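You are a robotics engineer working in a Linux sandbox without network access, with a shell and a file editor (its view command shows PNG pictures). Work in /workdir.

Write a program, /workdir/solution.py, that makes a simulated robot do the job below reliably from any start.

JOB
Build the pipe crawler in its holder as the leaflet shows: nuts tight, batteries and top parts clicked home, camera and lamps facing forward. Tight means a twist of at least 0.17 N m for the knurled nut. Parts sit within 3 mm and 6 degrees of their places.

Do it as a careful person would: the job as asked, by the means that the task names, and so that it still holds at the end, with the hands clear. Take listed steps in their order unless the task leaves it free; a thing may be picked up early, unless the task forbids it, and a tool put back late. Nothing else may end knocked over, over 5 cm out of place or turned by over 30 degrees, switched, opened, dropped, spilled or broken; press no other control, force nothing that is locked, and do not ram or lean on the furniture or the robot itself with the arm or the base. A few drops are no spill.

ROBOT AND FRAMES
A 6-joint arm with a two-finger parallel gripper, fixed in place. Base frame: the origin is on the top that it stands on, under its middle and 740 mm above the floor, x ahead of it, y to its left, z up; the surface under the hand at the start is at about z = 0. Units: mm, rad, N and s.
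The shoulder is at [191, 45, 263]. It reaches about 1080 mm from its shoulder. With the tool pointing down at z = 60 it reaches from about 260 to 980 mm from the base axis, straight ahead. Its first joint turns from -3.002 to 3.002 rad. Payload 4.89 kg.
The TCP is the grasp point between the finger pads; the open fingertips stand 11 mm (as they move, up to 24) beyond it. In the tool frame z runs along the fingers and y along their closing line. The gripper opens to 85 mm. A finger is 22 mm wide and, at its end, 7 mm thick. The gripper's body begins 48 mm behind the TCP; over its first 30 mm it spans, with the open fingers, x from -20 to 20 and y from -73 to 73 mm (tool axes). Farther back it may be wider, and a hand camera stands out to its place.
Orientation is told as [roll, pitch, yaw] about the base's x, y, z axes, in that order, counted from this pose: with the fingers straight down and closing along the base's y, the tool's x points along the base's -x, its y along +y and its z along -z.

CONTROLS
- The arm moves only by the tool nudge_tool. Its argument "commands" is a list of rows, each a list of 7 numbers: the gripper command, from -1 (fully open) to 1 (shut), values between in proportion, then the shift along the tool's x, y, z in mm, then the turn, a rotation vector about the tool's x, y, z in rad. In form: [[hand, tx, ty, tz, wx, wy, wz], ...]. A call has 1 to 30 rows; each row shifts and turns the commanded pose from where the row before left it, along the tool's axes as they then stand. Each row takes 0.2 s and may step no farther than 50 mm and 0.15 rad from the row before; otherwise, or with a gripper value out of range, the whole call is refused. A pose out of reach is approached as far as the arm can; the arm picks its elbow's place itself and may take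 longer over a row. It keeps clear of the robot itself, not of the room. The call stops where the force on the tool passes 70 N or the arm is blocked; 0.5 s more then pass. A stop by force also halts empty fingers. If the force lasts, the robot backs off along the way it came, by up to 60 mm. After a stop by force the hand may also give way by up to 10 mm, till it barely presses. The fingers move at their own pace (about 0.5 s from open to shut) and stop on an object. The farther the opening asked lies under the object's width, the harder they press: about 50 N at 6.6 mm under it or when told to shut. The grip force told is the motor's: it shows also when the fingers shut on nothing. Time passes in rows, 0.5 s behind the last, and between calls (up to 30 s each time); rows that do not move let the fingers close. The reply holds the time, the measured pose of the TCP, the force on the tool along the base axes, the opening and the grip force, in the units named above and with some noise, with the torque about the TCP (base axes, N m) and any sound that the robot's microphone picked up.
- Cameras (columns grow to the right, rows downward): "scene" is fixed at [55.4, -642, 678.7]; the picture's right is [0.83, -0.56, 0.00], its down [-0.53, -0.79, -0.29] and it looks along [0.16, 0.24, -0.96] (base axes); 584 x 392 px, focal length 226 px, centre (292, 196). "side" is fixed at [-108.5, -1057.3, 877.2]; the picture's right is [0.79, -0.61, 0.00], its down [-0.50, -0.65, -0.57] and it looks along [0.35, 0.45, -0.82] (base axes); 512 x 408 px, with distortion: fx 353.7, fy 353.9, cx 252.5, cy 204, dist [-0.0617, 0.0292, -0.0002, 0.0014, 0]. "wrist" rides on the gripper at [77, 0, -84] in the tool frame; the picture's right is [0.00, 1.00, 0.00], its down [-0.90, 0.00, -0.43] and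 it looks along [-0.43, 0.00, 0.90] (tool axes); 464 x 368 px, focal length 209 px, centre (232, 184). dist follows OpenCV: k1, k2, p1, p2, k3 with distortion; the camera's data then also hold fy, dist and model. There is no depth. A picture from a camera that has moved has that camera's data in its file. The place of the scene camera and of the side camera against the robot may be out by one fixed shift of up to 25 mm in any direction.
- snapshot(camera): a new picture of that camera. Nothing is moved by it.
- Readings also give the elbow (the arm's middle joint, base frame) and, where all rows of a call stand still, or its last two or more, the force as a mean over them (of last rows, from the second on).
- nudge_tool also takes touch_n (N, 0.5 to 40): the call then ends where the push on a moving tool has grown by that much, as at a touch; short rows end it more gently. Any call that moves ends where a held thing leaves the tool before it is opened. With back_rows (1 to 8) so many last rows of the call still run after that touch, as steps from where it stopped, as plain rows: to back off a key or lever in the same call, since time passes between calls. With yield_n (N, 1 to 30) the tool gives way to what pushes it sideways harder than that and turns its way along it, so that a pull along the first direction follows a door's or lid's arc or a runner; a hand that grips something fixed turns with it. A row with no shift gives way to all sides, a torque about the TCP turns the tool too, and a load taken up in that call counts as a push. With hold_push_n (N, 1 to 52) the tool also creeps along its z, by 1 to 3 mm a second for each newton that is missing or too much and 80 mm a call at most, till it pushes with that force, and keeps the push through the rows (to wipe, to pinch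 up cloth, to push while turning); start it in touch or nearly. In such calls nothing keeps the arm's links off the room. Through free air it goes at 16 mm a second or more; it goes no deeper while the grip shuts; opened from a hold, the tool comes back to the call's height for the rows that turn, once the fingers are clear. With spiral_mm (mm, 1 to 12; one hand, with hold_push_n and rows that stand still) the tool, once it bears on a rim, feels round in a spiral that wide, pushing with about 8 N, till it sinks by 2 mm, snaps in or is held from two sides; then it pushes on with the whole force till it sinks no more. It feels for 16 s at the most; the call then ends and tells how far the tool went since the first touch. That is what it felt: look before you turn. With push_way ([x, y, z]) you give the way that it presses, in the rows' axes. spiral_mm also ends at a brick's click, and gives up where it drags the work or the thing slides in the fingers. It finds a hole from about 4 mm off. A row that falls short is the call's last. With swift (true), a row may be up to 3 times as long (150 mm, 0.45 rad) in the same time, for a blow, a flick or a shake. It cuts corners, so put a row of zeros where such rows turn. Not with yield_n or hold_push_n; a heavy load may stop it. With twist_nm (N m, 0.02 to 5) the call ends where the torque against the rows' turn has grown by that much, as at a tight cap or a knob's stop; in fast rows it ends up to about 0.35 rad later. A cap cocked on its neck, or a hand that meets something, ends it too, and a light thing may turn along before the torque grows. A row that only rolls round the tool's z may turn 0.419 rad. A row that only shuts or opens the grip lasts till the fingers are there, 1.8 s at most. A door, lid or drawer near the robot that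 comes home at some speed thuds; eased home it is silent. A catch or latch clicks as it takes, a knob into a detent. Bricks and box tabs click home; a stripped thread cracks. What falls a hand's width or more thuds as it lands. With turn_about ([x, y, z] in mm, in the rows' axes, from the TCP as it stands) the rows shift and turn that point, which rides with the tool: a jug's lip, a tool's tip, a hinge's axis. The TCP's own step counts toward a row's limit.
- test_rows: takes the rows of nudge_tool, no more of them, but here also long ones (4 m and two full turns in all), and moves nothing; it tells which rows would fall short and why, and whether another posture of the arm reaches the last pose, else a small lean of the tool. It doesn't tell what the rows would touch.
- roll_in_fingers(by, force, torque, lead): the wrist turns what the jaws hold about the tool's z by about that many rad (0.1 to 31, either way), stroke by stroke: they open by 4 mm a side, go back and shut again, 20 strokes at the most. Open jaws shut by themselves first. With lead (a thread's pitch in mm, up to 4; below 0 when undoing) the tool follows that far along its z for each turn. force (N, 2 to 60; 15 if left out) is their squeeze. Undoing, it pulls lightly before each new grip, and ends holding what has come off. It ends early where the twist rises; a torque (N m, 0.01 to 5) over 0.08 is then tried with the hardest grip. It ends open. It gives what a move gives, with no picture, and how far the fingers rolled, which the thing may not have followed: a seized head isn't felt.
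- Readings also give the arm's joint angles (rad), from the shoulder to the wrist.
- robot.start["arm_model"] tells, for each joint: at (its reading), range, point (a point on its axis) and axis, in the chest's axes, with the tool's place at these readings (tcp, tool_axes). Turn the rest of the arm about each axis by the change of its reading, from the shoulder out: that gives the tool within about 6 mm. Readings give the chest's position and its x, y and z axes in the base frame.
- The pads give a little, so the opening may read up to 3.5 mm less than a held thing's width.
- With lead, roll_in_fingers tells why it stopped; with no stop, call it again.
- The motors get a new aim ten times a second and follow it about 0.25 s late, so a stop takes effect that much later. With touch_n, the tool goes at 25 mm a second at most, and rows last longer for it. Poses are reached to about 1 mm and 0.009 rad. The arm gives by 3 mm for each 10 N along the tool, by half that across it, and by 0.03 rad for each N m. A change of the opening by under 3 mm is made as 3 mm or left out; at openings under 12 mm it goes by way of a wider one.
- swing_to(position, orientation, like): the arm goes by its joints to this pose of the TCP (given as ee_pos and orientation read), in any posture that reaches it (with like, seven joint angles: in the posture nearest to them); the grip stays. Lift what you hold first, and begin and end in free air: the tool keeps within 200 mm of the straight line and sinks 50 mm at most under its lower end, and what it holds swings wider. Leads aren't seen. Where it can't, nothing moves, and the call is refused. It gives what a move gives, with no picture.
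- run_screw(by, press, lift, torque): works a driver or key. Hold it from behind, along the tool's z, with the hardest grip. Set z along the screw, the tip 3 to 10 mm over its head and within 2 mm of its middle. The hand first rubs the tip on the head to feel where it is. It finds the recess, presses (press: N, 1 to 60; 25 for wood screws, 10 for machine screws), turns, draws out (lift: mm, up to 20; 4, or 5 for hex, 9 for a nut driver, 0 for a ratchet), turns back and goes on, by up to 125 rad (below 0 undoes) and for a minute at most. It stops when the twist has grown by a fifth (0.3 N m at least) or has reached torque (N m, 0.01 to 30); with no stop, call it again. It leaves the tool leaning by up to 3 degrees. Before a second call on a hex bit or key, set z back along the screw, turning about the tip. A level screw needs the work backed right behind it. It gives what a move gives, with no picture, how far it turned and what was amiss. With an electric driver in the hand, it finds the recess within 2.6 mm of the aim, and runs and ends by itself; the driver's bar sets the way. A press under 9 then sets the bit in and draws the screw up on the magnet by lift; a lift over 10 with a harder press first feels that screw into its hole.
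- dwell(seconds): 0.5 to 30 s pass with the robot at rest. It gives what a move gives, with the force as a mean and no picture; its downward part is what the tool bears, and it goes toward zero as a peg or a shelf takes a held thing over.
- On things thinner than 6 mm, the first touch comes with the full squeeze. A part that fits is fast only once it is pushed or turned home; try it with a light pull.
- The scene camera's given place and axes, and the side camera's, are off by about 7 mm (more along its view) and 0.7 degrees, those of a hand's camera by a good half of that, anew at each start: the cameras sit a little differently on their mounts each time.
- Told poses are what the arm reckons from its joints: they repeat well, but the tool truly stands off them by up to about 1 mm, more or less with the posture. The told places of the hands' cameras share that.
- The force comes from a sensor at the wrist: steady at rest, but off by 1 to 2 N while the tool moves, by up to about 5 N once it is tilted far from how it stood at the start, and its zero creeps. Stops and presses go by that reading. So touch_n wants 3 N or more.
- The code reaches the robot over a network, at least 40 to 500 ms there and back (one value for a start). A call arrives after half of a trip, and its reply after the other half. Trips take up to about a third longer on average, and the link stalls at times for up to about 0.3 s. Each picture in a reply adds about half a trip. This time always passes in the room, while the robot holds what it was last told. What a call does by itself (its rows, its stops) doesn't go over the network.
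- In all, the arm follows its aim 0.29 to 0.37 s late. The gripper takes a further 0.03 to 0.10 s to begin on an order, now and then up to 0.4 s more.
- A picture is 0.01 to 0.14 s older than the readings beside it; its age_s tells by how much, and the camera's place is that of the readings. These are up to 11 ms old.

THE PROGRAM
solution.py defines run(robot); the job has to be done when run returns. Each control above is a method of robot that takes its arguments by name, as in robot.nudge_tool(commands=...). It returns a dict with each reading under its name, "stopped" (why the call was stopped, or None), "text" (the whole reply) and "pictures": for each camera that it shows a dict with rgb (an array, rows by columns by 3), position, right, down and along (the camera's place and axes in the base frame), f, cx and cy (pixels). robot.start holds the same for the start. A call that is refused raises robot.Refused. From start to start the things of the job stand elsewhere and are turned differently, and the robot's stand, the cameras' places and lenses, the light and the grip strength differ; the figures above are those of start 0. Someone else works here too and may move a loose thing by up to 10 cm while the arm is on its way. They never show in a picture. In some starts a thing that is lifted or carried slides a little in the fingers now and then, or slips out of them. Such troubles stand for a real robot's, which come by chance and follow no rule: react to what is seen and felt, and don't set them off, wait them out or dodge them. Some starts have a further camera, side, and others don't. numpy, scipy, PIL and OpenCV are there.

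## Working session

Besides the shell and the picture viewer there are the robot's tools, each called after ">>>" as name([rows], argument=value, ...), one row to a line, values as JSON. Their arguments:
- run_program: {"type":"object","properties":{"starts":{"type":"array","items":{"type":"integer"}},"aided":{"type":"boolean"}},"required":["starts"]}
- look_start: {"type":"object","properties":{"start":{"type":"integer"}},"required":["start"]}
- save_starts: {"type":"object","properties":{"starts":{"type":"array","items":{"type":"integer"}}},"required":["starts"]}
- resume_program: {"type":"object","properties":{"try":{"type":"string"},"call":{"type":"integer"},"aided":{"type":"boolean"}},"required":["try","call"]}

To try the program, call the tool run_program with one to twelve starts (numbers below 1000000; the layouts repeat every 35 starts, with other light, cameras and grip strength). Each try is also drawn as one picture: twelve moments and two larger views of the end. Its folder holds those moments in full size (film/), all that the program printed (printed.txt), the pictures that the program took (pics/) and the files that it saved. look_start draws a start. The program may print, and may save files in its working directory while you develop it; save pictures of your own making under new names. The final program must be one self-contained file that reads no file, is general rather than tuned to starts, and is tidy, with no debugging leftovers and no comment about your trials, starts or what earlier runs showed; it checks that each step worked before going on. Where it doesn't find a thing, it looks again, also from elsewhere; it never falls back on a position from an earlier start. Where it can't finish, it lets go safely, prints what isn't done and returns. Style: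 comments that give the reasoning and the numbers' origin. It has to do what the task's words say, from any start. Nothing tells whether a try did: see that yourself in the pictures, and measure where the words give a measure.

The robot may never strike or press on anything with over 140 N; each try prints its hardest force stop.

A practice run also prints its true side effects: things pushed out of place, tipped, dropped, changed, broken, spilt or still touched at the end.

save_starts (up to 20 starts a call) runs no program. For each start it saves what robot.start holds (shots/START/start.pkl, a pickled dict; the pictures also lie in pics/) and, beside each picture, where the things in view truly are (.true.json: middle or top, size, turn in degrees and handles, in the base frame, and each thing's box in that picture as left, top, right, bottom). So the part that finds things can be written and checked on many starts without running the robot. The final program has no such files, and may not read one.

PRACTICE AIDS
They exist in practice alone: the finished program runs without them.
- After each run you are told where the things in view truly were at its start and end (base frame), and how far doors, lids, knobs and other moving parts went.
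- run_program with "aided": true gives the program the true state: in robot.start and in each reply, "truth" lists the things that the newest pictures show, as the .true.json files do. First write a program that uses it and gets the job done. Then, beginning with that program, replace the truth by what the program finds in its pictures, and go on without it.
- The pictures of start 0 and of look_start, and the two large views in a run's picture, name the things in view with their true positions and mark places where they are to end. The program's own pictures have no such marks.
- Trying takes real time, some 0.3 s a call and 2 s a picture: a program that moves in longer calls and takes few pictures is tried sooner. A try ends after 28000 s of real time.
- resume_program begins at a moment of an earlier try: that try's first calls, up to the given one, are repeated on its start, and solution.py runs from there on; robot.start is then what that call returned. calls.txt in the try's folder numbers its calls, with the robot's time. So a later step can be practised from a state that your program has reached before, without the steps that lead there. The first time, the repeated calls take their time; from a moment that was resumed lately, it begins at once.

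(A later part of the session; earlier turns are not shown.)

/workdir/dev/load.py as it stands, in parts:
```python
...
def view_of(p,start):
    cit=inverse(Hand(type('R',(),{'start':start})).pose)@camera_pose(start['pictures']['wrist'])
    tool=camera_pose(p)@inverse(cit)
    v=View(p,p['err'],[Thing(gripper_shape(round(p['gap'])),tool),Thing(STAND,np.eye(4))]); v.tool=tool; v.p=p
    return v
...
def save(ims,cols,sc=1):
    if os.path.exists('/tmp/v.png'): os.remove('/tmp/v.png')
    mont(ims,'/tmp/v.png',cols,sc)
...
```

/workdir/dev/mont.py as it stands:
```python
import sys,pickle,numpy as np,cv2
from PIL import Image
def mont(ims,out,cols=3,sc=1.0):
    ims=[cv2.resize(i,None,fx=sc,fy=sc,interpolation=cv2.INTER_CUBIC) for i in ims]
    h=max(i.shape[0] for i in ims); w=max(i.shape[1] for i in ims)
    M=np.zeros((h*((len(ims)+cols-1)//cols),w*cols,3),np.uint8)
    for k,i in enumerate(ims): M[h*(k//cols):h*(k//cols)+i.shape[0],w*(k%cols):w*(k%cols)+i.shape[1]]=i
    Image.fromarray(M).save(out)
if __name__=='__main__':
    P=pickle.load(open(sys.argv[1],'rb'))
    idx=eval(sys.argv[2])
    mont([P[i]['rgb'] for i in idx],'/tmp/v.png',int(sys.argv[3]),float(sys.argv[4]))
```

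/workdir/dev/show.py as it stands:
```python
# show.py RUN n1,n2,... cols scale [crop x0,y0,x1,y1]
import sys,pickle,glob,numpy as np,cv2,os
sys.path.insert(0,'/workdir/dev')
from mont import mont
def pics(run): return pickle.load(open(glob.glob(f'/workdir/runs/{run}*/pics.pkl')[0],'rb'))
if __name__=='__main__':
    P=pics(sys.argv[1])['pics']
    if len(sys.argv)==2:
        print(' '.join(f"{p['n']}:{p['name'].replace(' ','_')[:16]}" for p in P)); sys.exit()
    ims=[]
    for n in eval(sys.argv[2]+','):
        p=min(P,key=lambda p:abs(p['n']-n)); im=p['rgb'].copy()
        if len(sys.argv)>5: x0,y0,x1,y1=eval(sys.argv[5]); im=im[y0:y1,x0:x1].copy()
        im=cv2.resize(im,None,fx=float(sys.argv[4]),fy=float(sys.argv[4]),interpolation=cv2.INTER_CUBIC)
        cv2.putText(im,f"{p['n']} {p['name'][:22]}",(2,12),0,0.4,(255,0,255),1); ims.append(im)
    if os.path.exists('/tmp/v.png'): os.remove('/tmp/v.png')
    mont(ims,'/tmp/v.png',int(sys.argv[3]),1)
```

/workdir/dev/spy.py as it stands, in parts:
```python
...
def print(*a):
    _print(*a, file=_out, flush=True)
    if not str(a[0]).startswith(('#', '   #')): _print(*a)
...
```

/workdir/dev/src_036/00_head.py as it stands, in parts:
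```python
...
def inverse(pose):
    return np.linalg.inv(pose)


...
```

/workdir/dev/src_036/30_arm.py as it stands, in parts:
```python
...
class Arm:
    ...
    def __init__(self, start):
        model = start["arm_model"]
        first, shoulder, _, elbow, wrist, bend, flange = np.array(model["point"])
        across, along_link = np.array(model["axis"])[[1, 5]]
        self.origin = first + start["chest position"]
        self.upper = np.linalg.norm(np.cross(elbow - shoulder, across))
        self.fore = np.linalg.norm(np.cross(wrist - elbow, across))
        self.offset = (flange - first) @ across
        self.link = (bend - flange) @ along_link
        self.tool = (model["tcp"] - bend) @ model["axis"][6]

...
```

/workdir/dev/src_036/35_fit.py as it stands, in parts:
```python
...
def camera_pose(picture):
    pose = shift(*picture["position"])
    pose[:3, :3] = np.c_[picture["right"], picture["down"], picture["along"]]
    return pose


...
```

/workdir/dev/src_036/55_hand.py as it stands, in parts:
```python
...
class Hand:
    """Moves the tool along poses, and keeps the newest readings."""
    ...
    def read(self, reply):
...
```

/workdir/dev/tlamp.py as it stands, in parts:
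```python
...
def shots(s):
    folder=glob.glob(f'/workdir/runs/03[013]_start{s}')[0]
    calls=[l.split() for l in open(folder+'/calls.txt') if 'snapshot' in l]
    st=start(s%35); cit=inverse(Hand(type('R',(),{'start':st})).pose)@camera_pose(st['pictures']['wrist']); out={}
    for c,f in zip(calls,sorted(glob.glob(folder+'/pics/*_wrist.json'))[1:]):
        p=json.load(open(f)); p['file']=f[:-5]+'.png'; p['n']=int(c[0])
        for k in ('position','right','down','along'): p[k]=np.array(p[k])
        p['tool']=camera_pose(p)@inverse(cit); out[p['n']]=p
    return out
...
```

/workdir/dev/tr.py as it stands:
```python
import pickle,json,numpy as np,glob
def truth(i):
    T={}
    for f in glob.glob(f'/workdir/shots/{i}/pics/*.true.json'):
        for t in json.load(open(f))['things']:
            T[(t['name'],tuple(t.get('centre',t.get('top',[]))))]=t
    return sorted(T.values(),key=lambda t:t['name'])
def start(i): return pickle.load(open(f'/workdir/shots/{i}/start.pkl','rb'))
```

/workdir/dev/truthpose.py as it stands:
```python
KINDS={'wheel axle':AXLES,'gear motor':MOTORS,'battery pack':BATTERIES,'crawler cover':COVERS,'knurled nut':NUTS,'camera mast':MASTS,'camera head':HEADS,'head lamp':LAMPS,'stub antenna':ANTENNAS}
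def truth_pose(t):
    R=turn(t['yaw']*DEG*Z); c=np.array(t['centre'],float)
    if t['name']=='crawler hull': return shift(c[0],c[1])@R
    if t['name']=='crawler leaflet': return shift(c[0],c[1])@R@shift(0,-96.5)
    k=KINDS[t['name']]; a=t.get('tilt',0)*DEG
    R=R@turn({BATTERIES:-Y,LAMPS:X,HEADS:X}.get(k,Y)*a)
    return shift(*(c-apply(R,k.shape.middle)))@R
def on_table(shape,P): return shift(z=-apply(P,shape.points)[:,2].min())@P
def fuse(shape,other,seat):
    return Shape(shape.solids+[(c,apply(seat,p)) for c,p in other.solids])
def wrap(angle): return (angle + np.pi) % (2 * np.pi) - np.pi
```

>>> run_program(starts=[436,437,438,439,440,441,442,443,444,445,446,447])

```text
start 436: the program ran to its end; ended at 1322 s after 350 calls; force stops 0; side effects: none; picture: runs/036_start436/film.png
truly, at the start (base frame, mm): wheel axle middle [467.0, -338.0, 33.0], turned 2.0 degrees; wheel axle middle [416.0, -95.0, 33.0], turned 38.0 degrees; gear motor middle [337.0, 12.0, 19.0], turned -143.0 degrees; crawler cover middle [875.0, -377.0, 18.0], turned -44.0 degrees; battery pack middle [631.0, -423.0, 12.0], turned 135.0 degrees; knurled nut middle [500.0, -144.0, 8.0], turned -170.0 degrees; battery pack middle [668.0, -158.0, 12.0], turned -29.0 degrees; knurled nut middle [818.0, -710.0, 8.0], turned 166.0 degrees; camera mast middle [813.0, -439.0, 12.0], turned 99.0 degrees; camera head middle [530.0, -583.0, 16.0], turned -108.0 degrees; head lamp middle [719.0, -266.0, 10.0], turned 81.0 degrees; head lamp middle [558.0, -512.0, 10.0], turned -56.0 degrees; stub antenna middle [767.0, -397.0, 8.0], turned -145.0 degrees; crawler leaflet middle [714.0, 15.0, 133.0], turned -44.0 degrees
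truly, at the end (base frame, mm): wheel axle middle [538.0, -227.0, 38.0], turned -45.0 degrees; wheel axle middle [652.0, -337.0, 38.0], turned -44.0 degrees; gear motor middle [595.0, -282.0, 46.0], turned -45.0 degrees; crawler cover middle [595.0, -282.0, 61.0], turned -45.0 degrees; battery pack middle [621.0, -309.0, 46.0], turned -45.0 degrees; knurled nut middle [552.0, -241.0, 78.0], turned 137.0 degrees; battery pack middle [568.0, -257.0, 46.0], turned -44.0 degrees; knurled nut middle [637.0, -325.0, 78.0], turned 175.0 degrees; camera mast middle [595.0, -282.0, 95.0], turned -45.0 degrees; camera head middle [597.0, -284.0, 131.0], turned -45.0 degrees; head lamp middle [652.0, -361.0, 85.0], turned -45.0 degrees; head lamp middle [675.0, -339.0, 85.0], turned -46.0 degrees; stub antenna middle [529.0, -216.0, 99.0], turned -45.0 degrees; crawler hull middle [595.0, -283.0, 52.0], turned -45.0 degrees; crawler leaflet middle [714.0, 15.0, 133.0], turned -44.0 degrees
the crawler is built

start 437: the program ran to its end; ended at 1316 s after 371 calls; force stops 0; side effects: none; picture: runs/036_start437/film.png
truly, at the start (base frame, mm): wheel axle middle [1001.0, -156.0, 33.0], turned -65.0 degrees; wheel axle middle [764.0, -172.0, 33.0], turned 52.0 degrees; gear motor middle [805.0, -319.0, 18.0], turned -16.0 degrees; crawler cover middle [103.0, -311.0, 17.0], turned -171.0 degrees; battery pack middle [664.0, -145.0, 12.0], turned -146.0 degrees; knurled nut middle [492.0, -440.0, 7.0], turned 136.0 degrees; battery pack middle [637.0, -38.0, 12.0], turned -90.0 degrees; knurled nut middle [522.0, -74.0, 7.0], turned -131.0 degrees; camera mast middle [337.0, -124.0, 12.0], turned 37.0 degrees; camera head middle [410.0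, -347.0, 16.0], turned -148.0 degrees; head lamp middle [385.0, -273.0, 10.0], turned -172.0 degrees; head lamp middle [415.0, -137.0, 10.0], turned -43.0 degrees; stub antenna middle [307.0, -273.0, 8.0], turned -61.0 degrees; crawler hull middle [530.0, -220.0, 52.0], turned -180.0 degrees
truly, at the end (base frame, mm): wheel axle middle [451.0, -220.0, 38.0], turned 1.0 degrees; wheel axle middle [608.0, -217.0, 38.0], turned 1.0 degrees; gear motor middle [530.0, -219.0, 45.0], turned 1.0 degrees; crawler cover middle [529.0, -219.0, 61.0], turned -179.0 degrees; battery pack middle [566.0, -219.0, 45.0], turned -179.0 degrees; knurled nut middle [469.0, -221.0, 78.0], turned -77.0 degrees; battery pack middle [492.0, -220.0, 45.0], turned 1.0 degrees; knurled nut middle [589.0, -219.0, 78.0], turned -28.0 degrees; camera mast middle [529.0, -219.0, 95.0], turned 0.0 degrees; camera head middle [527.0, -219.0, 131.0], turned -179.0 degrees; head lamp middle [433.0, -236.0, 85.0], turned -180.0 degrees; head lamp middle [433.0, -204.0, 85.0], turned -179.0 degrees; stub antenna middle [623.0, -218.0, 99.0], turned 1.0 degrees; crawler hull middle [529.0, -220.0, 52.0], turned -179.0 degrees; crawler leaflet middle [807.0, -487.0, 133.0], turned 175.0 degrees
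the crawler is built

start 438: the program ran to its end; ended at 1405 s after 414 calls; force stops 0; side effects: none; picture: runs/036_start438/film.png
truly, at the start (base frame, mm): wheel axle middle [349.0, -452.0, 33.0], turned -35.0 degrees; wheel axle middle [286.0, -160.0, 33.0], turned 122.0 degrees; gear motor middle [410.0, -67.0, 19.0], turned 44.0 degrees; crawler cover middle [864.0, -329.0, 18.0], turned -20.0 degrees; battery pack middle [473.0, -193.0, 12.0], turned -75.0 degrees; knurled nut middle [808.0, -557.0, 8.0], turned -53.0 degrees; battery pack middle [634.0, -250.0, 12.0], turned -102.0 degrees; knurled nut middle [544.0, -462.0, 8.0], turned 143.0 degrees; camera mast middle [650.0, -527.0, 12.0], turned -46.0 degrees; camera head middle [451.0, -511.0, 16.0], turned -64.0 degrees; head lamp middle [752.0, -466.0, 10.0], turned -159.0 degrees; head lamp middle [766.0, -694.0, 10.0], turned -94.0 degrees; stub antenna middle [622.0, -670.0, 8.0], turned -125.0 degrees; crawler hull middle [523.0, -353.0, 52.0], turned -45.0 degrees; crawler leaflet middle [644.0, -43.0, 133.0], turned -43.0 degrees
truly, at the end (base frame, mm): wheel axle middle [468.0, -298.0, 38.0], turned -45.0 degrees; wheel axle middle [581.0, -409.0, 38.0], turned 136.0 degrees; gear motor middle [524.0, -353.0, 46.0], turned -45.0 degrees; crawler cover middle [524.0, -353.0, 61.0], turned -45.0 degrees; battery pack middle [498.0, -327.0, 46.0], turned -45.0 degrees; knurled nut middle [567.0, -396.0, 78.0], turned -124.0 degrees; battery pack middle [550.0, -379.0, 46.0], turned 135.0 degrees; knurled nut middle [481.0, -311.0, 78.0], turned 101.0 degrees; camera mast middle [524.0, -353.0, 95.0], turned -135.0 degrees; camera head middle [526.0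, -355.0, 131.0], turned -44.0 degrees; head lamp middle [581.0, -432.0, 85.0], turned -46.0 degrees; head lamp middle [603.0, -409.0, 85.0], turned -44.0 degrees; stub antenna middle [457.0, -287.0, 99.0], turned -43.0 degrees; crawler hull middle [524.0, -353.0, 52.0], turned -45.0 degrees; crawler leaflet middle [644.0, -43.0, 133.0], turned -43.0 degrees
battery pack: it slipped from the grip
the crawler is built

start 439: the program ran to its end; ended at 1441 s after 392 calls; force stops 0; side effects: none; picture: runs/036_start439/film.png
truly, at the start (base frame, mm): wheel axle middle [452.0, -430.0, 33.0], turned 3.0 degrees; wheel axle middle [331.0, -121.0, 33.0], turned 62.0 degrees; gear motor middle [507.0, 6.0, 19.0], turned 170.0 degrees; crawler cover middle [827.0, -381.0, 18.0], turned -49.0 degrees; battery pack middle [393.0, 77.0, 12.0], turned 121.0 degrees; knurled nut middle [395.0, -251.0, 8.0], turned -109.0 degrees; battery pack middle [452.0, -92.0, 12.0], turned 93.0 degrees; knurled nut middle [700.0, -474.0, 8.0], turned -124.0 degrees; camera mast middle [917.0, -302.0, 12.0], turned -96.0 degrees; camera head middle [529.0, -615.0, 16.0], turned 62.0 degrees; head lamp middle [632.0, -471.0, 10.0], turned 112.0 degrees; head lamp middle [660.0, -361.0, 10.0], turned 57.0 degrees; stub antenna middle [778.0, -567.0, 8.0], turned 30.0 degrees; crawler hull middle [559.0, -247.0, 52.0], turned -45.0 degrees
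truly, at the end (base frame, mm): wheel axle middle [615.0, -304.0, 38.0], turned -45.0 degrees; wheel axle middle [503.0, -192.0, 38.0], turned 135.0 degrees; gear motor middle [559.0, -247.0, 46.0], turned -45.0 degrees; crawler cover middle [560.0, -248.0, 61.0], turned -45.0 degrees; battery pack middle [585.0, -273.0, 46.0], turned 135.0 degrees; knurled nut middle [516.0, -205.0, 78.0], turned -96.0 degrees; battery pack middle [533.0, -221.0, 46.0], turned 136.0 degrees; knurled nut middle [602.0, -289.0, 78.0], turned -94.0 degrees; camera mast middle [560.0, -248.0, 95.0], turned -45.0 degrees; camera head middle [562.0, -249.0, 131.0], turned -45.0 degrees; head lamp middle [639.0, -304.0, 85.0], turned -45.0 degrees; head lamp middle [617.0, -326.0, 85.0], turned -46.0 degrees; stub antenna middle [493.0, -182.0, 99.0], turned 135.0 degrees; crawler hull middle [559.0, -247.0, 52.0], turned -45.0 degrees; crawler leaflet middle [645.0, 109.0, 133.0], turned -46.0 degrees
camera mast: it slipped from the grip
head lamp: the fingers missed it
the crawler is built

start 440: the program ran to its end; ended at 1419 s after 419 calls; force stops 0; side effects: none; picture: runs/036_start440/film.png
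truly, at the start (base frame, mm): wheel axle middle [521.0, -206.0, 33.0], turned -84.0 degrees; wheel axle middle [298.0, -213.0, 33.0], turned 52.0 degrees; gear motor middle [397.0, -327.0, 19.0], turned 74.0 degrees; crawler cover middle [829.0, -561.0, 18.0], turned -33.0 degrees; battery pack middle [431.0, -432.0, 12.0], turned 10.0 degrees; knurled nut middle [658.0, -626.0, 8.0], turned -95.0 degrees; battery pack middle [432.0, -155.0, 12.0], turned -154.0 degrees; knurled nut middle [543.0, -517.0, 8.0], turned 78.0 degrees; camera mast middle [851.0, -396.0, 12.0], turned -54.0 degrees; camera head middle [689.0, -744.0, 16.0], turned 83.0 degrees; head lamp middle [688.0, -305.0, 10.0], turned -162.0 degrees; head lamp middle [671.0, -428.0, 10.0], turned 50.0 degrees; stub antenna middle [549.0, -610.0, 8.0], turned 34.0 degrees; crawler leaflet middle [603.0, 5.0, 133.0], turned -40.0 degrees; crawler hull middle [523.0, -353.0, 52.0], turned -45.0 degrees
truly, at the end (base frame, mm): wheel axle middle [467.0, -297.0, 38.0], turned -44.0 degrees; wheel axle middle [581.0, -407.0, 38.0], turned 135.0 degrees; gear motor middle [523.0, -353.0, 46.0], turned -44.0 degrees; crawler cover middle [523.0, -352.0, 61.0], turned -45.0 degrees; battery pack middle [497.0, -327.0, 46.0], turned -44.0 degrees; knurled nut middle [566.0, -395.0, 78.0], turned -108.0 degrees; battery pack middle [550.0, -379.0, 46.0], turned 136.0 degrees; knurled nut middle [480.0, -311.0, 78.0], turned 71.0 degrees; camera mast middle [523.0, -352.0, 95.0], turned -134.0 degrees; camera head middle [525.0, -354.0, 131.0], turned -44.0 degrees; head lamp middle [602.0, -408.0, 85.0], turned -45.0 degrees; head lamp middle [580.0, -431.0, 85.0], turned -44.0 degrees; stub antenna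 middle [456.0, -286.0, 99.0], turned -45.0 degrees; crawler hull middle [523.0, -353.0, 52.0], turned -44.0 degrees; crawler leaflet middle [603.0, 5.0, 133.0], turned -40.0 degrees
battery pack: it slipped from the grip
head lamp: the fingers missed it
the crawler is built

start 441: the program ran to its end; ended at 1580 s after 476 calls; force stops 0; side effects: none; picture: runs/036_start441/film.png
truly, at the start (base frame, mm): wheel axle middle [444.0, -357.0, 33.0], turned 18.0 degrees; wheel axle middle [611.0, -122.0, 33.0], turned 49.0 degrees; gear motor middle [374.0, -87.0, 19.0], turned 152.0 degrees; crawler cover middle [839.0, -184.0, 18.0], turned -154.0 degrees; battery pack middle [387.0, -239.0, 12.0], turned 174.0 degrees; knurled nut middle [319.0, -326.0, 8.0], turned -130.0 degrees; battery pack middle [361.0, 24.0, 12.0], turned 31.0 degrees; knurled nut middle [672.0, -200.0, 8.0], turned -166.0 degrees; camera mast middle [705.0, -425.0, 12.0], turned -138.0 degrees; camera head middle [616.0, -472.0, 16.0], turned -115.0 degrees; head lamp middle [799.0, -516.0, 10.0], turned 178.0 degrees; head lamp middle [555.0, -554.0, 10.0], turned -155.0 degrees; stub antenna middle [784.0, -675.0, 8.0], turned -64.0 degrees; crawler hull middle [559.0, -247.0, 52.0], turned -45.0 degrees
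truly, at the end (base frame, mm): wheel axle middle [613.0, -304.0, 38.0], turned -45.0 degrees; wheel axle middle [503.0, -191.0, 38.0], turned -45.0 degrees; gear motor middle [558.0, -247.0, 46.0], turned -45.0 degrees; crawler cover middle [558.0, -247.0, 61.0], turned -46.0 degrees; battery pack middle [532.0, -221.0, 46.0], turned 136.0 degrees; knurled nut middle [600.0, -290.0, 78.0], turned -96.0 degrees; battery pack middle [584.0, -273.0, 46.0], turned -45.0 degrees; knurled nut middle [516.0, -205.0, 78.0], turned 175.0 degrees; camera mast middle [558.0, -247.0, 95.0], turned -136.0 degrees; camera head middle [559.0, -248.0, 131.0], turned -46.0 degrees; head lamp middle [636.0, -304.0, 85.0], turned -46.0 degrees; head lamp middle [613.0, -327.0, 85.0], turned -46.0 degrees; stub antenna middle [492.0, -179.0, 99.0], turned -46.0 degrees; crawler hull middle [558.0, -247.0, 52.0], turned -45.0 degrees; crawler leaflet middle [665.0, 95.0, 133.0], turned -43.0 degrees
wheel axle: something is in the way
gear motor: it slipped from the grip
battery pack: it slipped from the grip
battery pack: it slipped from the grip
battery pack: it slipped from the grip
camera head: it slipped from the grip
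the crawler is built

start 442: the program ran to its end; ended at 1626 s after 469 calls; force stops 0; side effects: none; picture: runs/036_start442/film.png
truly, at the start (base frame, mm): wheel axle middle [429.0, -60.0, 33.0], turned -138.0 degrees; wheel axle middle [329.0, 113.0, 33.0], turned -31.0 degrees; gear motor middle [355.0, -167.0, 19.0], turned -121.0 degrees; crawler cover middle [919.0, -210.0, 18.0], turned 48.0 degrees; battery pack middle [581.0, -109.0, 12.0], turned 48.0 degrees; knurled nut middle [436.0, -296.0, 8.0], turned 100.0 degrees; battery pack middle [455.0, 30.0, 12.0], turned 66.0 degrees; knurled nut middle [501.0, -267.0, 8.0], turned 124.0 degrees; camera mast middle [632.0, -677.0, 12.0], turned -175.0 degrees; camera head middle [563.0, -365.0, 16.0], turned -169.0 degrees; head lamp middle [829.0, -425.0, 10.0], turned 48.0 degrees; head lamp middle [832.0, -504.0, 10.0], turned 160.0 degrees; stub antenna middle [920.0, -501.0, 8.0], turned 38.0 degrees; crawler leaflet middle [740.0, 62.0, 133.0], turned -48.0 degrees; crawler hull middle [629.0, -247.0, 52.0], turned -45.0 degrees
truly, at the end (base frame, mm): wheel axle middle [573.0, -192.0, 38.0], turned 135.0 degrees; wheel axle middle [687.0, -301.0, 38.0], turned -45.0 degrees; gear motor middle [629.0, -246.0, 46.0], turned -45.0 degrees; crawler cover middle [629.0, -247.0, 61.0], turned -45.0 degrees; battery pack middle [603.0, -221.0, 46.0], turned -44.0 degrees; knurled nut middle [672.0, -289.0, 78.0], turned 85.0 degrees; battery pack middle [655.0, -273.0, 46.0], turned 136.0 degrees; knurled nut middle [587.0, -204.0, 78.0], turned 105.0 degrees; camera mast middle [629.0, -247.0, 95.0], turned -45.0 degrees; camera head middle [631.0, -249.0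, 131.0], turned -45.0 degrees; head lamp middle [686.0, -326.0, 85.0], turned -44.0 degrees; head lamp middle [709.0, -303.0, 85.0], turned -45.0 degrees; stub antenna middle [563.0, -181.0, 99.0], turned -44.0 degrees; crawler hull middle [629.0, -247.0, 52.0], turned -45.0 degrees; crawler leaflet middle [740.0, 62.0, 133.0], turned -48.0 degrees
cover: it does not go in
knurled nut: it slipped from the grip
head lamp: the fingers missed it
the crawler is built

start 443: the program ran to its end; ended at 1306 s after 356 calls; force stops 0; side effects: none; picture: runs/036_start443/film.png
truly, at the start (base frame, mm): wheel axle middle [733.0, -362.0, 33.0], turned 55.0 degrees; wheel axle middle [617.0, -46.0, 33.0], turned 10.0 degrees; gear motor middle [430.0, -415.0, 19.0], turned 103.0 degrees; crawler cover middle [291.0, -514.0, 18.0], turned -72.0 degrees; battery pack middle [667.0, -265.0, 12.0], turned -163.0 degrees; knurled nut middle [588.0, -198.0, 8.0], turned -43.0 degrees; battery pack middle [742.0, -172.0, 12.0], turned 94.0 degrees; knurled nut middle [419.0, -159.0, 8.0], turned -119.0 degrees; camera mast middle [207.0, -202.0, 12.0], turned 168.0 degrees; camera head middle [289.0, -309.0, 16.0], turned 25.0 degrees; head lamp middle [209.0, -332.0, 10.0], turned -136.0 degrees; head lamp middle [29.0, -334.0, 10.0], turned 164.0 degrees; stub antenna middle [353.0, -176.0, 8.0], turned 65.0 degrees; crawler hull middle [479.0, -270.0, 52.0], turned -180.0 degrees
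truly, at the end (base frame, mm): wheel axle middle [558.0, -269.0, 38.0], turned -180.0 degrees; wheel axle middle [401.0, -268.0, 38.0], turned 0.0 degrees; gear motor middle [479.0, -270.0, 46.0], turned 0.0 degrees; crawler cover middle [479.0, -269.0, 62.0], turned -180.0 degrees; battery pack middle [517.0, -270.0, 46.0], turned -180.0 degrees; knurled nut middle [540.0, -270.0, 79.0], turned 58.0 degrees; battery pack middle [443.0, -270.0, 46.0], turned -179.0 degrees; knurled nut middle [420.0, -271.0, 79.0], turned -7.0 degrees; camera mast middle [479.0, -269.0, 95.0], turned 0.0 degrees; camera head middle [476.0, -269.0, 131.0], turned -179.0 degrees; head lamp middle [383.0, -254.0, 85.0], turned -179.0 degrees; head lamp middle [383.0, -286.0, 85.0], turned -180.0 degrees; stub antenna middle [573.0, -269.0, 99.0], turned 0.0 degrees; crawler hull middle [480.0, -270.0, 52.0], turned -180.0 degrees; crawler leaflet middle [718.0, -562.0, 133.0], turned -179.0 degrees
the crawler is built

start 444: the program ran to its end; ended at 1604 s after 423 calls; force stops 0; side effects: none; picture: runs/036_start444/film.png
truly, at the start (base frame, mm): wheel axle middle [404.0, -153.0, 33.0], turned 173.0 degrees; wheel axle middle [346.0, -484.0, 33.0], turned 69.0 degrees; gear motor middle [402.0, -14.0, 19.0], turned 155.0 degrees; crawler cover middle [906.0, -584.0, 18.0], turned -106.0 degrees; battery pack middle [715.0, -338.0, 12.0], turned -116.0 degrees; knurled nut middle [766.0, -435.0, 8.0], turned -153.0 degrees; battery pack middle [239.0, -315.0, 12.0], turned 143.0 degrees; knurled nut middle [408.0, -381.0, 8.0], turned -82.0 degrees; camera mast middle [670.0, -777.0, 12.0], turned 28.0 degrees; camera head middle [546.0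, -549.0, 16.0], turned -104.0 degrees; head lamp middle [466.0, -414.0, 10.0], turned -84.0 degrees; head lamp middle [588.0, -436.0, 10.0], turned 173.0 degrees; stub antenna middle [564.0, -721.0, 8.0], turned -56.0 degrees
truly, at the end (base frame, mm): wheel axle middle [502.0, -262.0, 38.0], turned 136.0 degrees; wheel axle middle [616.0, -372.0, 38.0], turned 136.0 degrees; gear motor middle [559.0, -317.0, 46.0], turned 136.0 degrees; crawler cover middle [559.0, -317.0, 61.0], turned -44.0 degrees; battery pack middle [532.0, -292.0, 46.0], turned -44.0 degrees; knurled nut middle [602.0, -360.0, 78.0], turned -151.0 degrees; battery pack middle [585.0, -344.0, 46.0], turned -44.0 degrees; knurled nut middle [515.0, -276.0, 78.0], turned -47.0 degrees; camera mast middle [559.0, -317.0, 95.0], turned -44.0 degrees; camera head middle [561.0, -319.0, 131.0], turned -44.0 degrees; head lamp middle [639.0, -372.0, 85.0], turned -44.0 degrees; head lamp middle [617.0, -395.0, 85.0], turned -44.0 degrees; stub antenna middle [491.0, -252.0, 99.0], turned -43.0 degrees; crawler hull middle [559.0, -318.0, 52.0], turned -44.0 degrees; crawler leaflet middle [683.0, -56.0, 133.0], turned -51.0 degrees
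the crawler is built

start 445: the program ran to its end; ended at 1337 s after 375 calls; force stops 0; side effects: none; picture: runs/036_start445/film.png
truly, at the start (base frame, mm): wheel axle middle [443.0, -333.0, 33.0], turned 91.0 degrees; wheel axle middle [365.0, -204.0, 33.0], turned 99.0 degrees; gear motor middle [489.0, -137.0, 19.0], turned -53.0 degrees; crawler cover middle [897.0, -200.0, 18.0], turned 152.0 degrees; battery pack middle [730.0, -194.0, 12.0], turned -1.0 degrees; knurled nut middle [882.0, -505.0, 8.0], turned -179.0 degrees; battery pack middle [464.0, -1.0, 12.0], turned -7.0 degrees; knurled nut middle [799.0, -565.0, 8.0], turned 61.0 degrees; camera mast middle [826.0, -447.0, 12.0], turned 116.0 degrees; camera head middle [674.0, -666.0, 16.0], turned -178.0 degrees; head lamp middle [737.0, -533.0, 10.0], turned -94.0 degrees; head lamp middle [942.0, -540.0, 10.0], turned 59.0 degrees; stub antenna middle [690.0, -394.0, 8.0], turned 141.0 degrees; crawler leaflet middle [699.0, 92.0, 133.0], turned -47.0 degrees; sanding block middle [467.0, 410.0, 15.0], turned -33.0 degrees; crawler hull middle [629.0, -247.0, 52.0], turned -45.0 degrees
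truly, at the end (base frame, mm): wheel axle middle [572.0, -192.0, 38.0], turned 136.0 degrees; wheel axle middle [686.0, -301.0, 38.0], turned 136.0 degrees; gear motor middle [629.0, -247.0, 46.0], turned -44.0 degrees; crawler cover middle [629.0, -248.0, 61.0], turned -45.0 degrees; battery pack middle [603.0, -221.0, 46.0], turned -44.0 degrees; knurled nut middle [672.0, -289.0, 78.0], turned 175.0 degrees; battery pack middle [656.0, -273.0, 46.0], turned 136.0 degrees; knurled nut middle [587.0, -205.0, 78.0], turned 58.0 degrees; camera mast middle [629.0, -248.0, 95.0], turned -45.0 degrees; camera head middle [631.0, -250.0, 131.0], turned -45.0 degrees; head lamp middle [686.0, -327.0, 85.0], turned -45.0 degrees; head lamp middle [709.0, -304.0, 85.0], turned -45.0 degrees; stub antenna middle [562.0, -182.0, 99.0], turned -44.0 degrees; crawler hull middle [629.0, -247.0, 52.0], turned -45.0 degrees; crawler leaflet middle [699.0, 92.0, 133.0], turned -47.0 degrees
the crawler is built

start 446: the program ran to its end; ended at 1561 s after 450 calls; force stops 0; side effects: none; picture: runs/036_start446/film.png
truly, at the start (base frame, mm): wheel axle middle [428.0, -161.0, 33.0], turned -38.0 degrees; wheel axle middle [503.0, -436.0, 33.0], turned 95.0 degrees; gear motor middle [519.0, -84.0, 19.0], turned 72.0 degrees; crawler cover middle [913.0, -346.0, 18.0], turned -65.0 degrees; battery pack middle [320.0, -297.0, 12.0], turned 48.0 degrees; knurled nut middle [711.0, -239.0, 8.0], turned -97.0 degrees; battery pack middle [455.0, -336.0, 12.0], turned 91.0 degrees; knurled nut middle [698.0, -420.0, 8.0], turned 56.0 degrees; camera mast middle [556.0, -612.0, 12.0], turned 52.0 degrees; camera head middle [622.0, -140.0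, 16.0], turned 131.0 degrees; head lamp middle [781.0, -266.0, 10.0], turned -146.0 degrees; head lamp middle [766.0, -455.0, 10.0], turned 103.0 degrees; stub antenna middle [590.0, -495.0, 8.0], turned 87.0 degrees; crawler leaflet middle [710.0, 42.0, 133.0], turned -44.0 degrees; sanding block middle [431.0, 375.0, 15.0], turned -33.0 degrees
truly, at the end (base frame, mm): wheel axle middle [538.0, -226.0, 38.0], turned -45.0 degrees; wheel axle middle [650.0, -337.0, 38.0], turned 135.0 degrees; gear motor middle [593.0, -282.0, 46.0], turned 135.0 degrees; crawler cover middle [594.0, -282.0, 61.0], turned -45.0 degrees; battery pack middle [620.0, -309.0, 46.0], turned -45.0 degrees; knurled nut middle [551.0, -240.0, 78.0], turned -110.0 degrees; battery pack middle [567.0, -256.0, 46.0], turned -45.0 degrees; knurled nut middle [636.0, -325.0, 78.0], turned 22.0 degrees; camera mast middle [594.0, -282.0, 95.0], turned -45.0 degrees; camera head middle [596.0, -284.0, 131.0], turned -46.0 degrees; head lamp middle [673.0, -339.0, 85.0], turned -45.0 degrees; head lamp middle [650.0, -361.0, 85.0], turned -46.0 degrees; stub antenna middle [528.0, -215.0, 99.0], turned -46.0 degrees; crawler hull middle [594.0, -282.0, 52.0], turned -45.0 degrees; crawler leaflet middle [710.0, 42.0, 133.0], turned -44.0 degrees
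battery pack: it slipped from the grip
camera head: it slipped from the grip
camera head: it slipped from the grip
camera head: it slipped from the grip
camera head: it slipped from the grip
the crawler is built

start 447: the program ran to its end; ended at 1339 s after 367 calls; force stops 0; side effects: none; picture: runs/036_start447/film.png
truly, at the start (base frame, mm): wheel axle middle [484.0, -34.0, 33.0], turned -125.0 degrees; wheel axle middle [632.0, -65.0, 33.0], turned -109.0 degrees; gear motor middle [489.0, 113.0, 19.0], turned -50.0 degrees; crawler cover middle [926.0, -321.0, 18.0], turned -37.0 degrees; battery pack middle [711.0, -132.0, 12.0], turned -61.0 degrees; knurled nut middle [853.0, -545.0, 8.0], turned -49.0 degrees; battery pack middle [802.0, -177.0, 12.0], turned -73.0 degrees; knurled nut middle [962.0, -459.0, 8.0], turned -129.0 degrees; camera mast middle [763.0, -536.0, 12.0], turned -174.0 degrees; camera head middle [517.0, -350.0, 16.0], turned 44.0 degrees; head lamp middle [613.0, -484.0, 10.0], turned -25.0 degrees; head lamp middle [877.0, -445.0, 10.0], turned 168.0 degrees; stub antenna middle [705.0, -409.0, 8.0], turned 147.0 degrees; crawler leaflet middle [767.0, 65.0, 133.0], turned -43.0 degrees; sanding block middle [467.0, 410.0, 15.0], turned -33.0 degrees
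truly, at the end (base frame, mm): wheel axle middle [684.0, -303.0, 38.0], turned 135.0 degrees; wheel axle middle [573.0, -191.0, 38.0], turned -45.0 degrees; gear motor middle [629.0, -247.0, 46.0], turned -45.0 degrees; crawler cover middle [629.0, -247.0, 61.0], turned -45.0 degrees; battery pack middle [603.0, -221.0, 46.0], turned -45.0 degrees; knurled nut middle [587.0, -205.0, 78.0], turned -82.0 degrees; battery pack middle [655.0, -273.0, 46.0], turned -45.0 degrees; knurled nut middle [671.0, -290.0, 78.0], turned 176.0 degrees; camera mast middle [629.0, -247.0, 95.0], turned -45.0 degrees; camera head middle [631.0, -249.0, 131.0], turned -45.0 degrees; head lamp middle [685.0, -327.0, 85.0], turned -45.0 degrees; head lamp middle [708.0, -304.0, 85.0], turned -45.0 degrees; stub antenna middle [563.0, -181.0, 99.0], turned -45.0 degrees; crawler hull middle [629.0, -247.0, 52.0], turned -45.0 degrees; crawler leaflet middle [767.0, 65.0, 133.0], turned -43.0 degrees
the crawler is built
```

```bash
cd /workdir/runs; head -c 1500 036_start442/calls.txt | head -5; echo; awk '{print $1,$2,$4,$5,$6,$7,$8,$9,$10}' 036_start442/calls.txt | cut -c1-90 | grep -n -E "snapshot|hold_push|spiral" | sed -n 18,75p | awk '{printf "%s | ", $0} END{print ""}' | cut -c1-3500; ls 036_start442 036_start442/film
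```

```text
1 3.0 s nudge_tool
2 5.7 s nudge_tool
3 5.9 s snapshot
4 8.8 s nudge_tool
5 9.0 s snapshot

41:41 110.2 snapshot       | 47:47 127.2 snapshot       | 52:52 140.0 snapshot       | 60:60 157.0 snapshot       | 62:62 163.5 snapshot       | 64:64 173.3 snapshot       | 69:69 186.9 snapshot       | 75:75 201.0 snapshot       | 77:77 207.5 snapshot       | 79:79 214.0 snapshot       | 84:84 227.0 snapshot       | 93:93 248.1 snapshot       | 95:95 253.8 snapshot       | 97:97 264.3 snapshot       | 102:102 275.9 snapshot       | 108:108 290.5 snapshot       | 113:113 304.9 snapshot       | 119:119 318.9 snapshot       | 124:124 332.1 snapshot       | 131:131 353.3 snapshot       | 136:136 367.9 snapshot       | 142:142 381.1 snapshot       | 147:147 393.5 snapshot       | 154:154 413.6 snapshot       | 159:159 430.2 snapshot       | 170:170 475.8 snapshot       | 176:176 488.4 snapshot       | 178:178 494.1 snapshot       | 180:180 502.5 snapshot       | 182:182 507.4 snapshot       | 184:184 512.3 snapshot       | 186:186 527.2 snapshot       | 191:191 542.9 snapshot       | 202:202 577.9 snapshot       | 204:204 584.5 snapshot       | 207:207 593.5 snapshot       | 212:212 605.3 snapshot       | 222:222 782.8 snapshot       | 224:224 789.3 snapshot       | 227:227 799.0 snapshot       | 234:234 812.6 snapshot       | 236:236 819.2 snapshot       | 238:238 823.0 snapshot       | 241:241 831.7 snapshot       | 243:243 836.6 snapshot       | 245:245 840.8 snapshot       | 250:250 852.9 snapshot       | 261:261 1034.7 snapshot       | 263:263 1041.2 snapshot       | 265:265 1046.0 snapshot       | 270:270 1058.2 snapshot       | 276:276 1071.8 snapshot       | 281:281 1085.6 snapshot       | 287:287 1100.3 snapshot       | 292:292 1112.0 snapshot       | 299:299 1137.3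 snapshot       | 304:304 1149.3 snapshot       | 310:310 1162.6 snapshot       | 
036_start442:
calls.txt
film
film.png
pics
printed.txt
solution.py

036_start442/film:
00_0s.png
01_37s.png
02_105s.png
03_163s.png
04_231s.png
05_332s.png
06_422s.png
07_603s.png
08_940s.png
09_1182s.png
10_1387s.png
11_1626s.png
```

View /workdir/runs/036_start442/film.png

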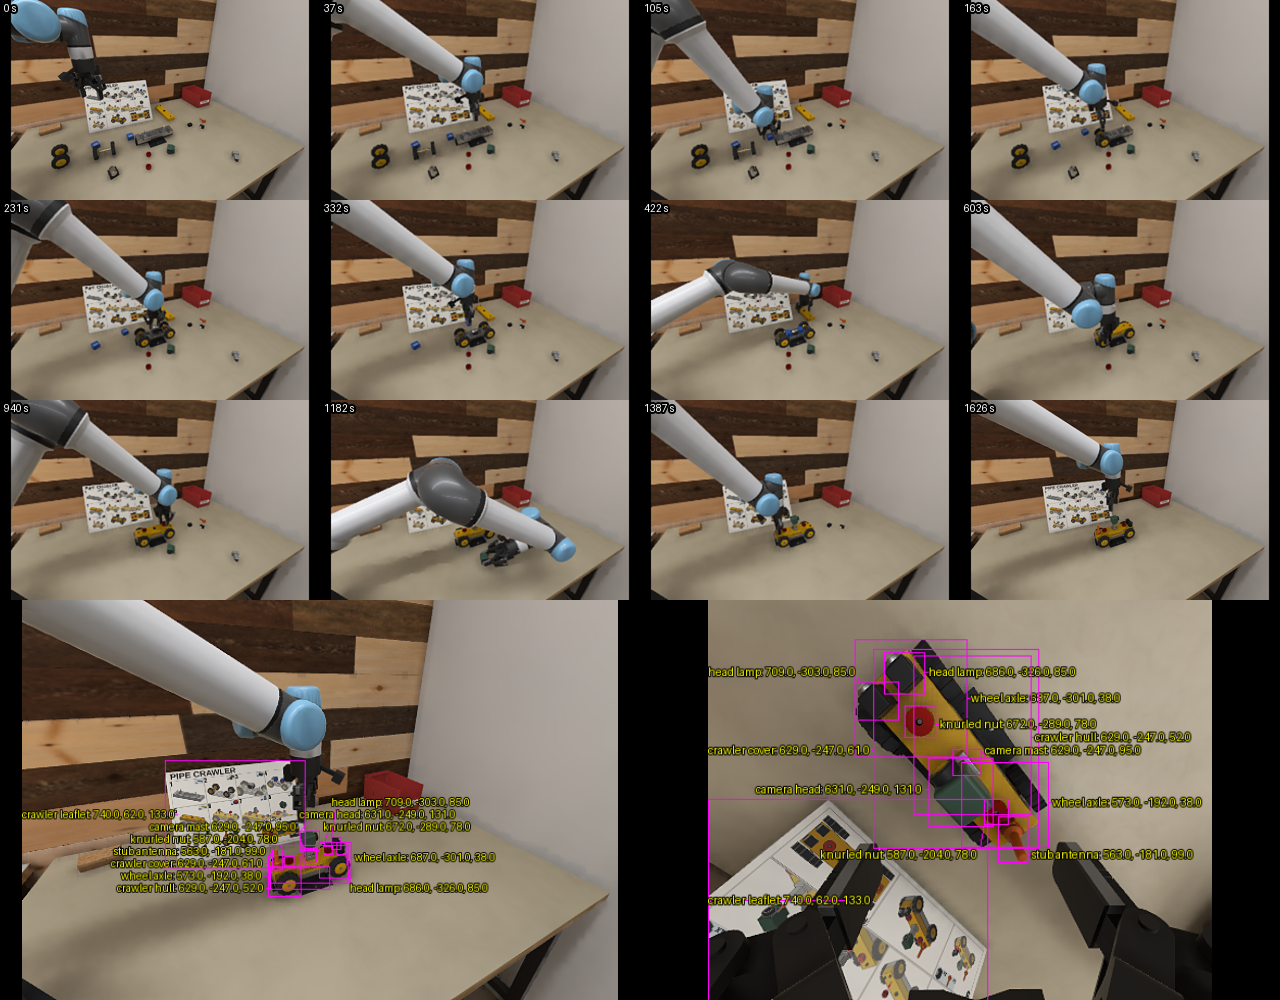

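```bash
cd /workdir/dev; cat > shots.py <<'EOF'
exec(open('load.py').read())
import json
from PIL import Image
def shots(folder):
    folder='/workdir/runs/'+folder
    calls=[l.split() for l in open(folder+'/calls.txt') if 'snapshot' in l]; s=int(folder.split('start')[-1])
    st=start(s%35); cit=inverse(Hand(type('R',(),{'start':st})).pose)@camera_pose(st['pictures']['wrist']); out={}
    for c,f in zip(calls,sorted(glob.glob(folder+'/pics/*_wrist.json'))[1:]):
        p=json.load(open(f)); p['file']=f[:-5]+'.png'; p['n']=int(c[0]); p['t']=float(c[1])
        for k in ('position','right','down','along'): p[k]=np.array(p[k])
        p['tool']=camera_pose(p)@inverse(cit); out[p['n']]=p
    return out
def loaded(p): p['rgb']=np.array(Image.open(p['file']).convert('RGB')); return p
def tagged(p):
    im=loaded(p)['rgb'].copy(); cv2.putText(im,f"{p['n']} t{p['t']:.0f} {p['tool'][:3,3].round()}",(3,14),0,0.5,(255,0,255),1); return im
EOF
./py <<'EOF'
exec(open('shots.py').read())
A=shots('036_start442'); B=shots('036_start441')
print([(n,p['t'],*p['tool'][:3,3].round()) for n,p in B.items() if 26<n<90].__repr__().replace('np.float64','').replace('(','').replace(')','')[:1500])
save([tagged(A[n]) for n in (154,159,170,186,191,202)],3)
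EOF
```

```text
[28, 54.0, 672.0, -588.0, 222.0, 30, 56.9, 865.0, -397.0, 223.0, 32, 59.3, 745.0, -251.0, 230.0, 34, 92.6, 640.0, -151.0, 151.0, 39, 103.0, 640.0, -150.0, 230.0, 41, 109.2, 641.0, -149.0, 230.0, 43, 115.6, 628.0, -125.0, 159.0, 45, 120.3, 628.0, -126.0, 160.0, 47, 125.1, 629.0, -126.0, 159.0, 49, 134.0, 627.0, -128.0, 152.0, 54, 145.6, 473.0, -222.0, 155.0, 60, 159.7, 501.0, -192.0, 138.0, 62, 166.0, 503.0, -193.0, 138.0, 64, 171.8, 455.0, -398.0, 151.0, 69, 183.9, 586.0, -333.0, 157.0, 75, 197.8, 614.0, -304.0, 138.0, 77, 204.1, 614.0, -304.0, 137.0, 80, 213.3, 373.0, -88.0, 128.0, 87, 227.4, 430.0, -104.0, 222.0, 89, 232.8, 430.0, -105.0, 222.0]
```

View /tmp/v.png

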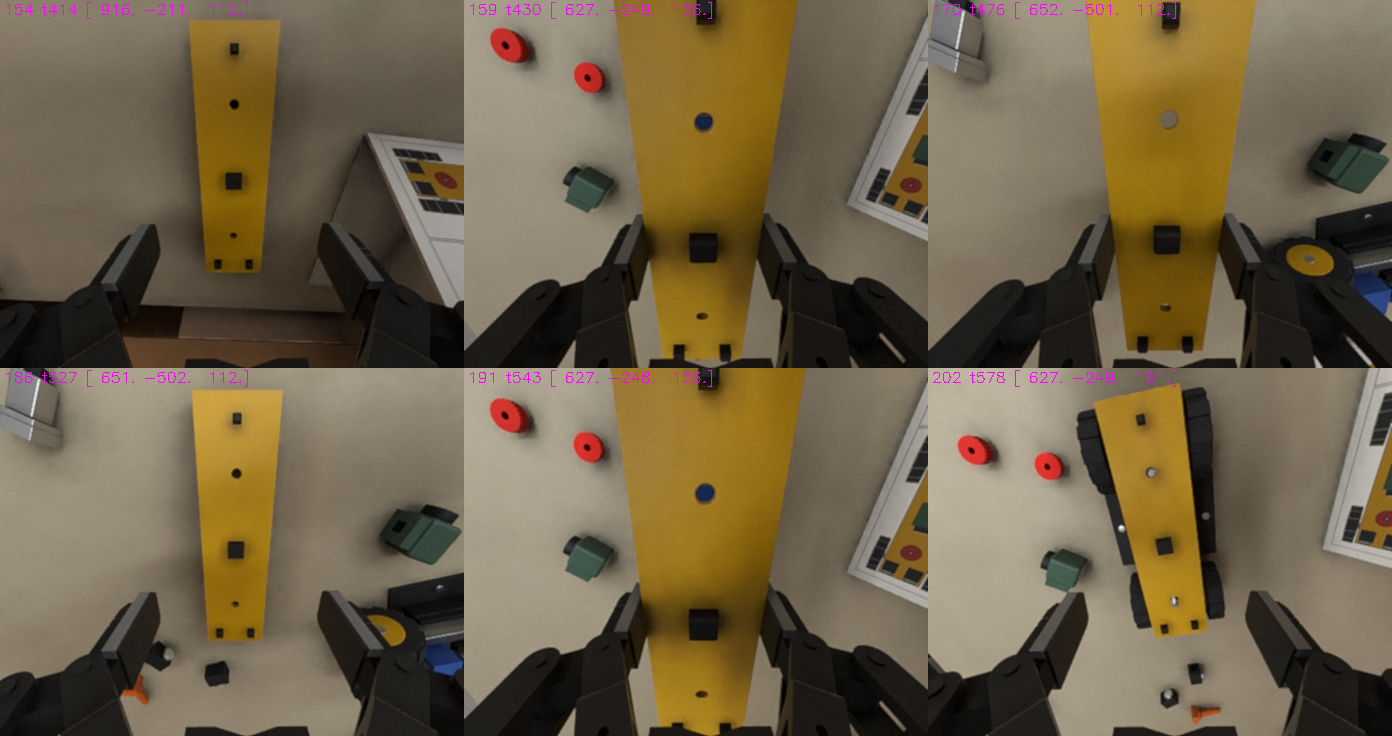

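```bash
cd /workdir/dev; ./py <<'EOF'
exec(open('shots.py').read())
B=shots('036_start441')
save([tagged(B[n]) for n in (34,39,43,49)],4,0.85)
EOF
sed -n 33,40p ../runs/036_start441/calls.txt
```

```text
33 92.5 s nudge_tool
34 92.6 s snapshot
35 97.3 s nudge_tool
36 98.3 s nudge_tool
37 100.5 s nudge_tool
38 102.8 s nudge_tool
39 103.0 s snapshot
40 109.2 s nudge_tool
```

View /tmp/v.png

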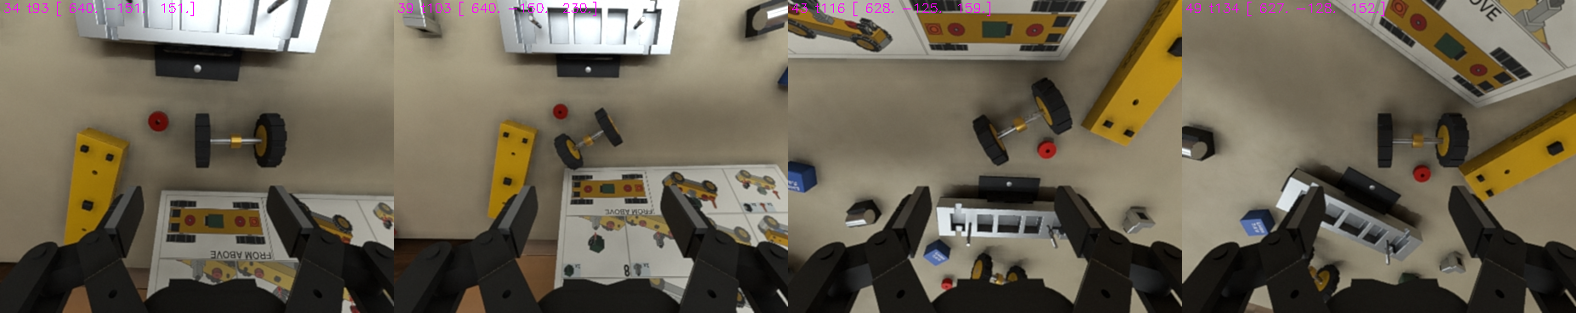

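```bash
cd /workdir; cat runs/036_start*/printed.txt | sed 's/^[a-z ]*: //' | sort | uniq -c
```

```text
      1 it does not go in
     14 it slipped from the grip
      1 something is in the way
     12 the crawler is built
      3 the fingers missed it
```

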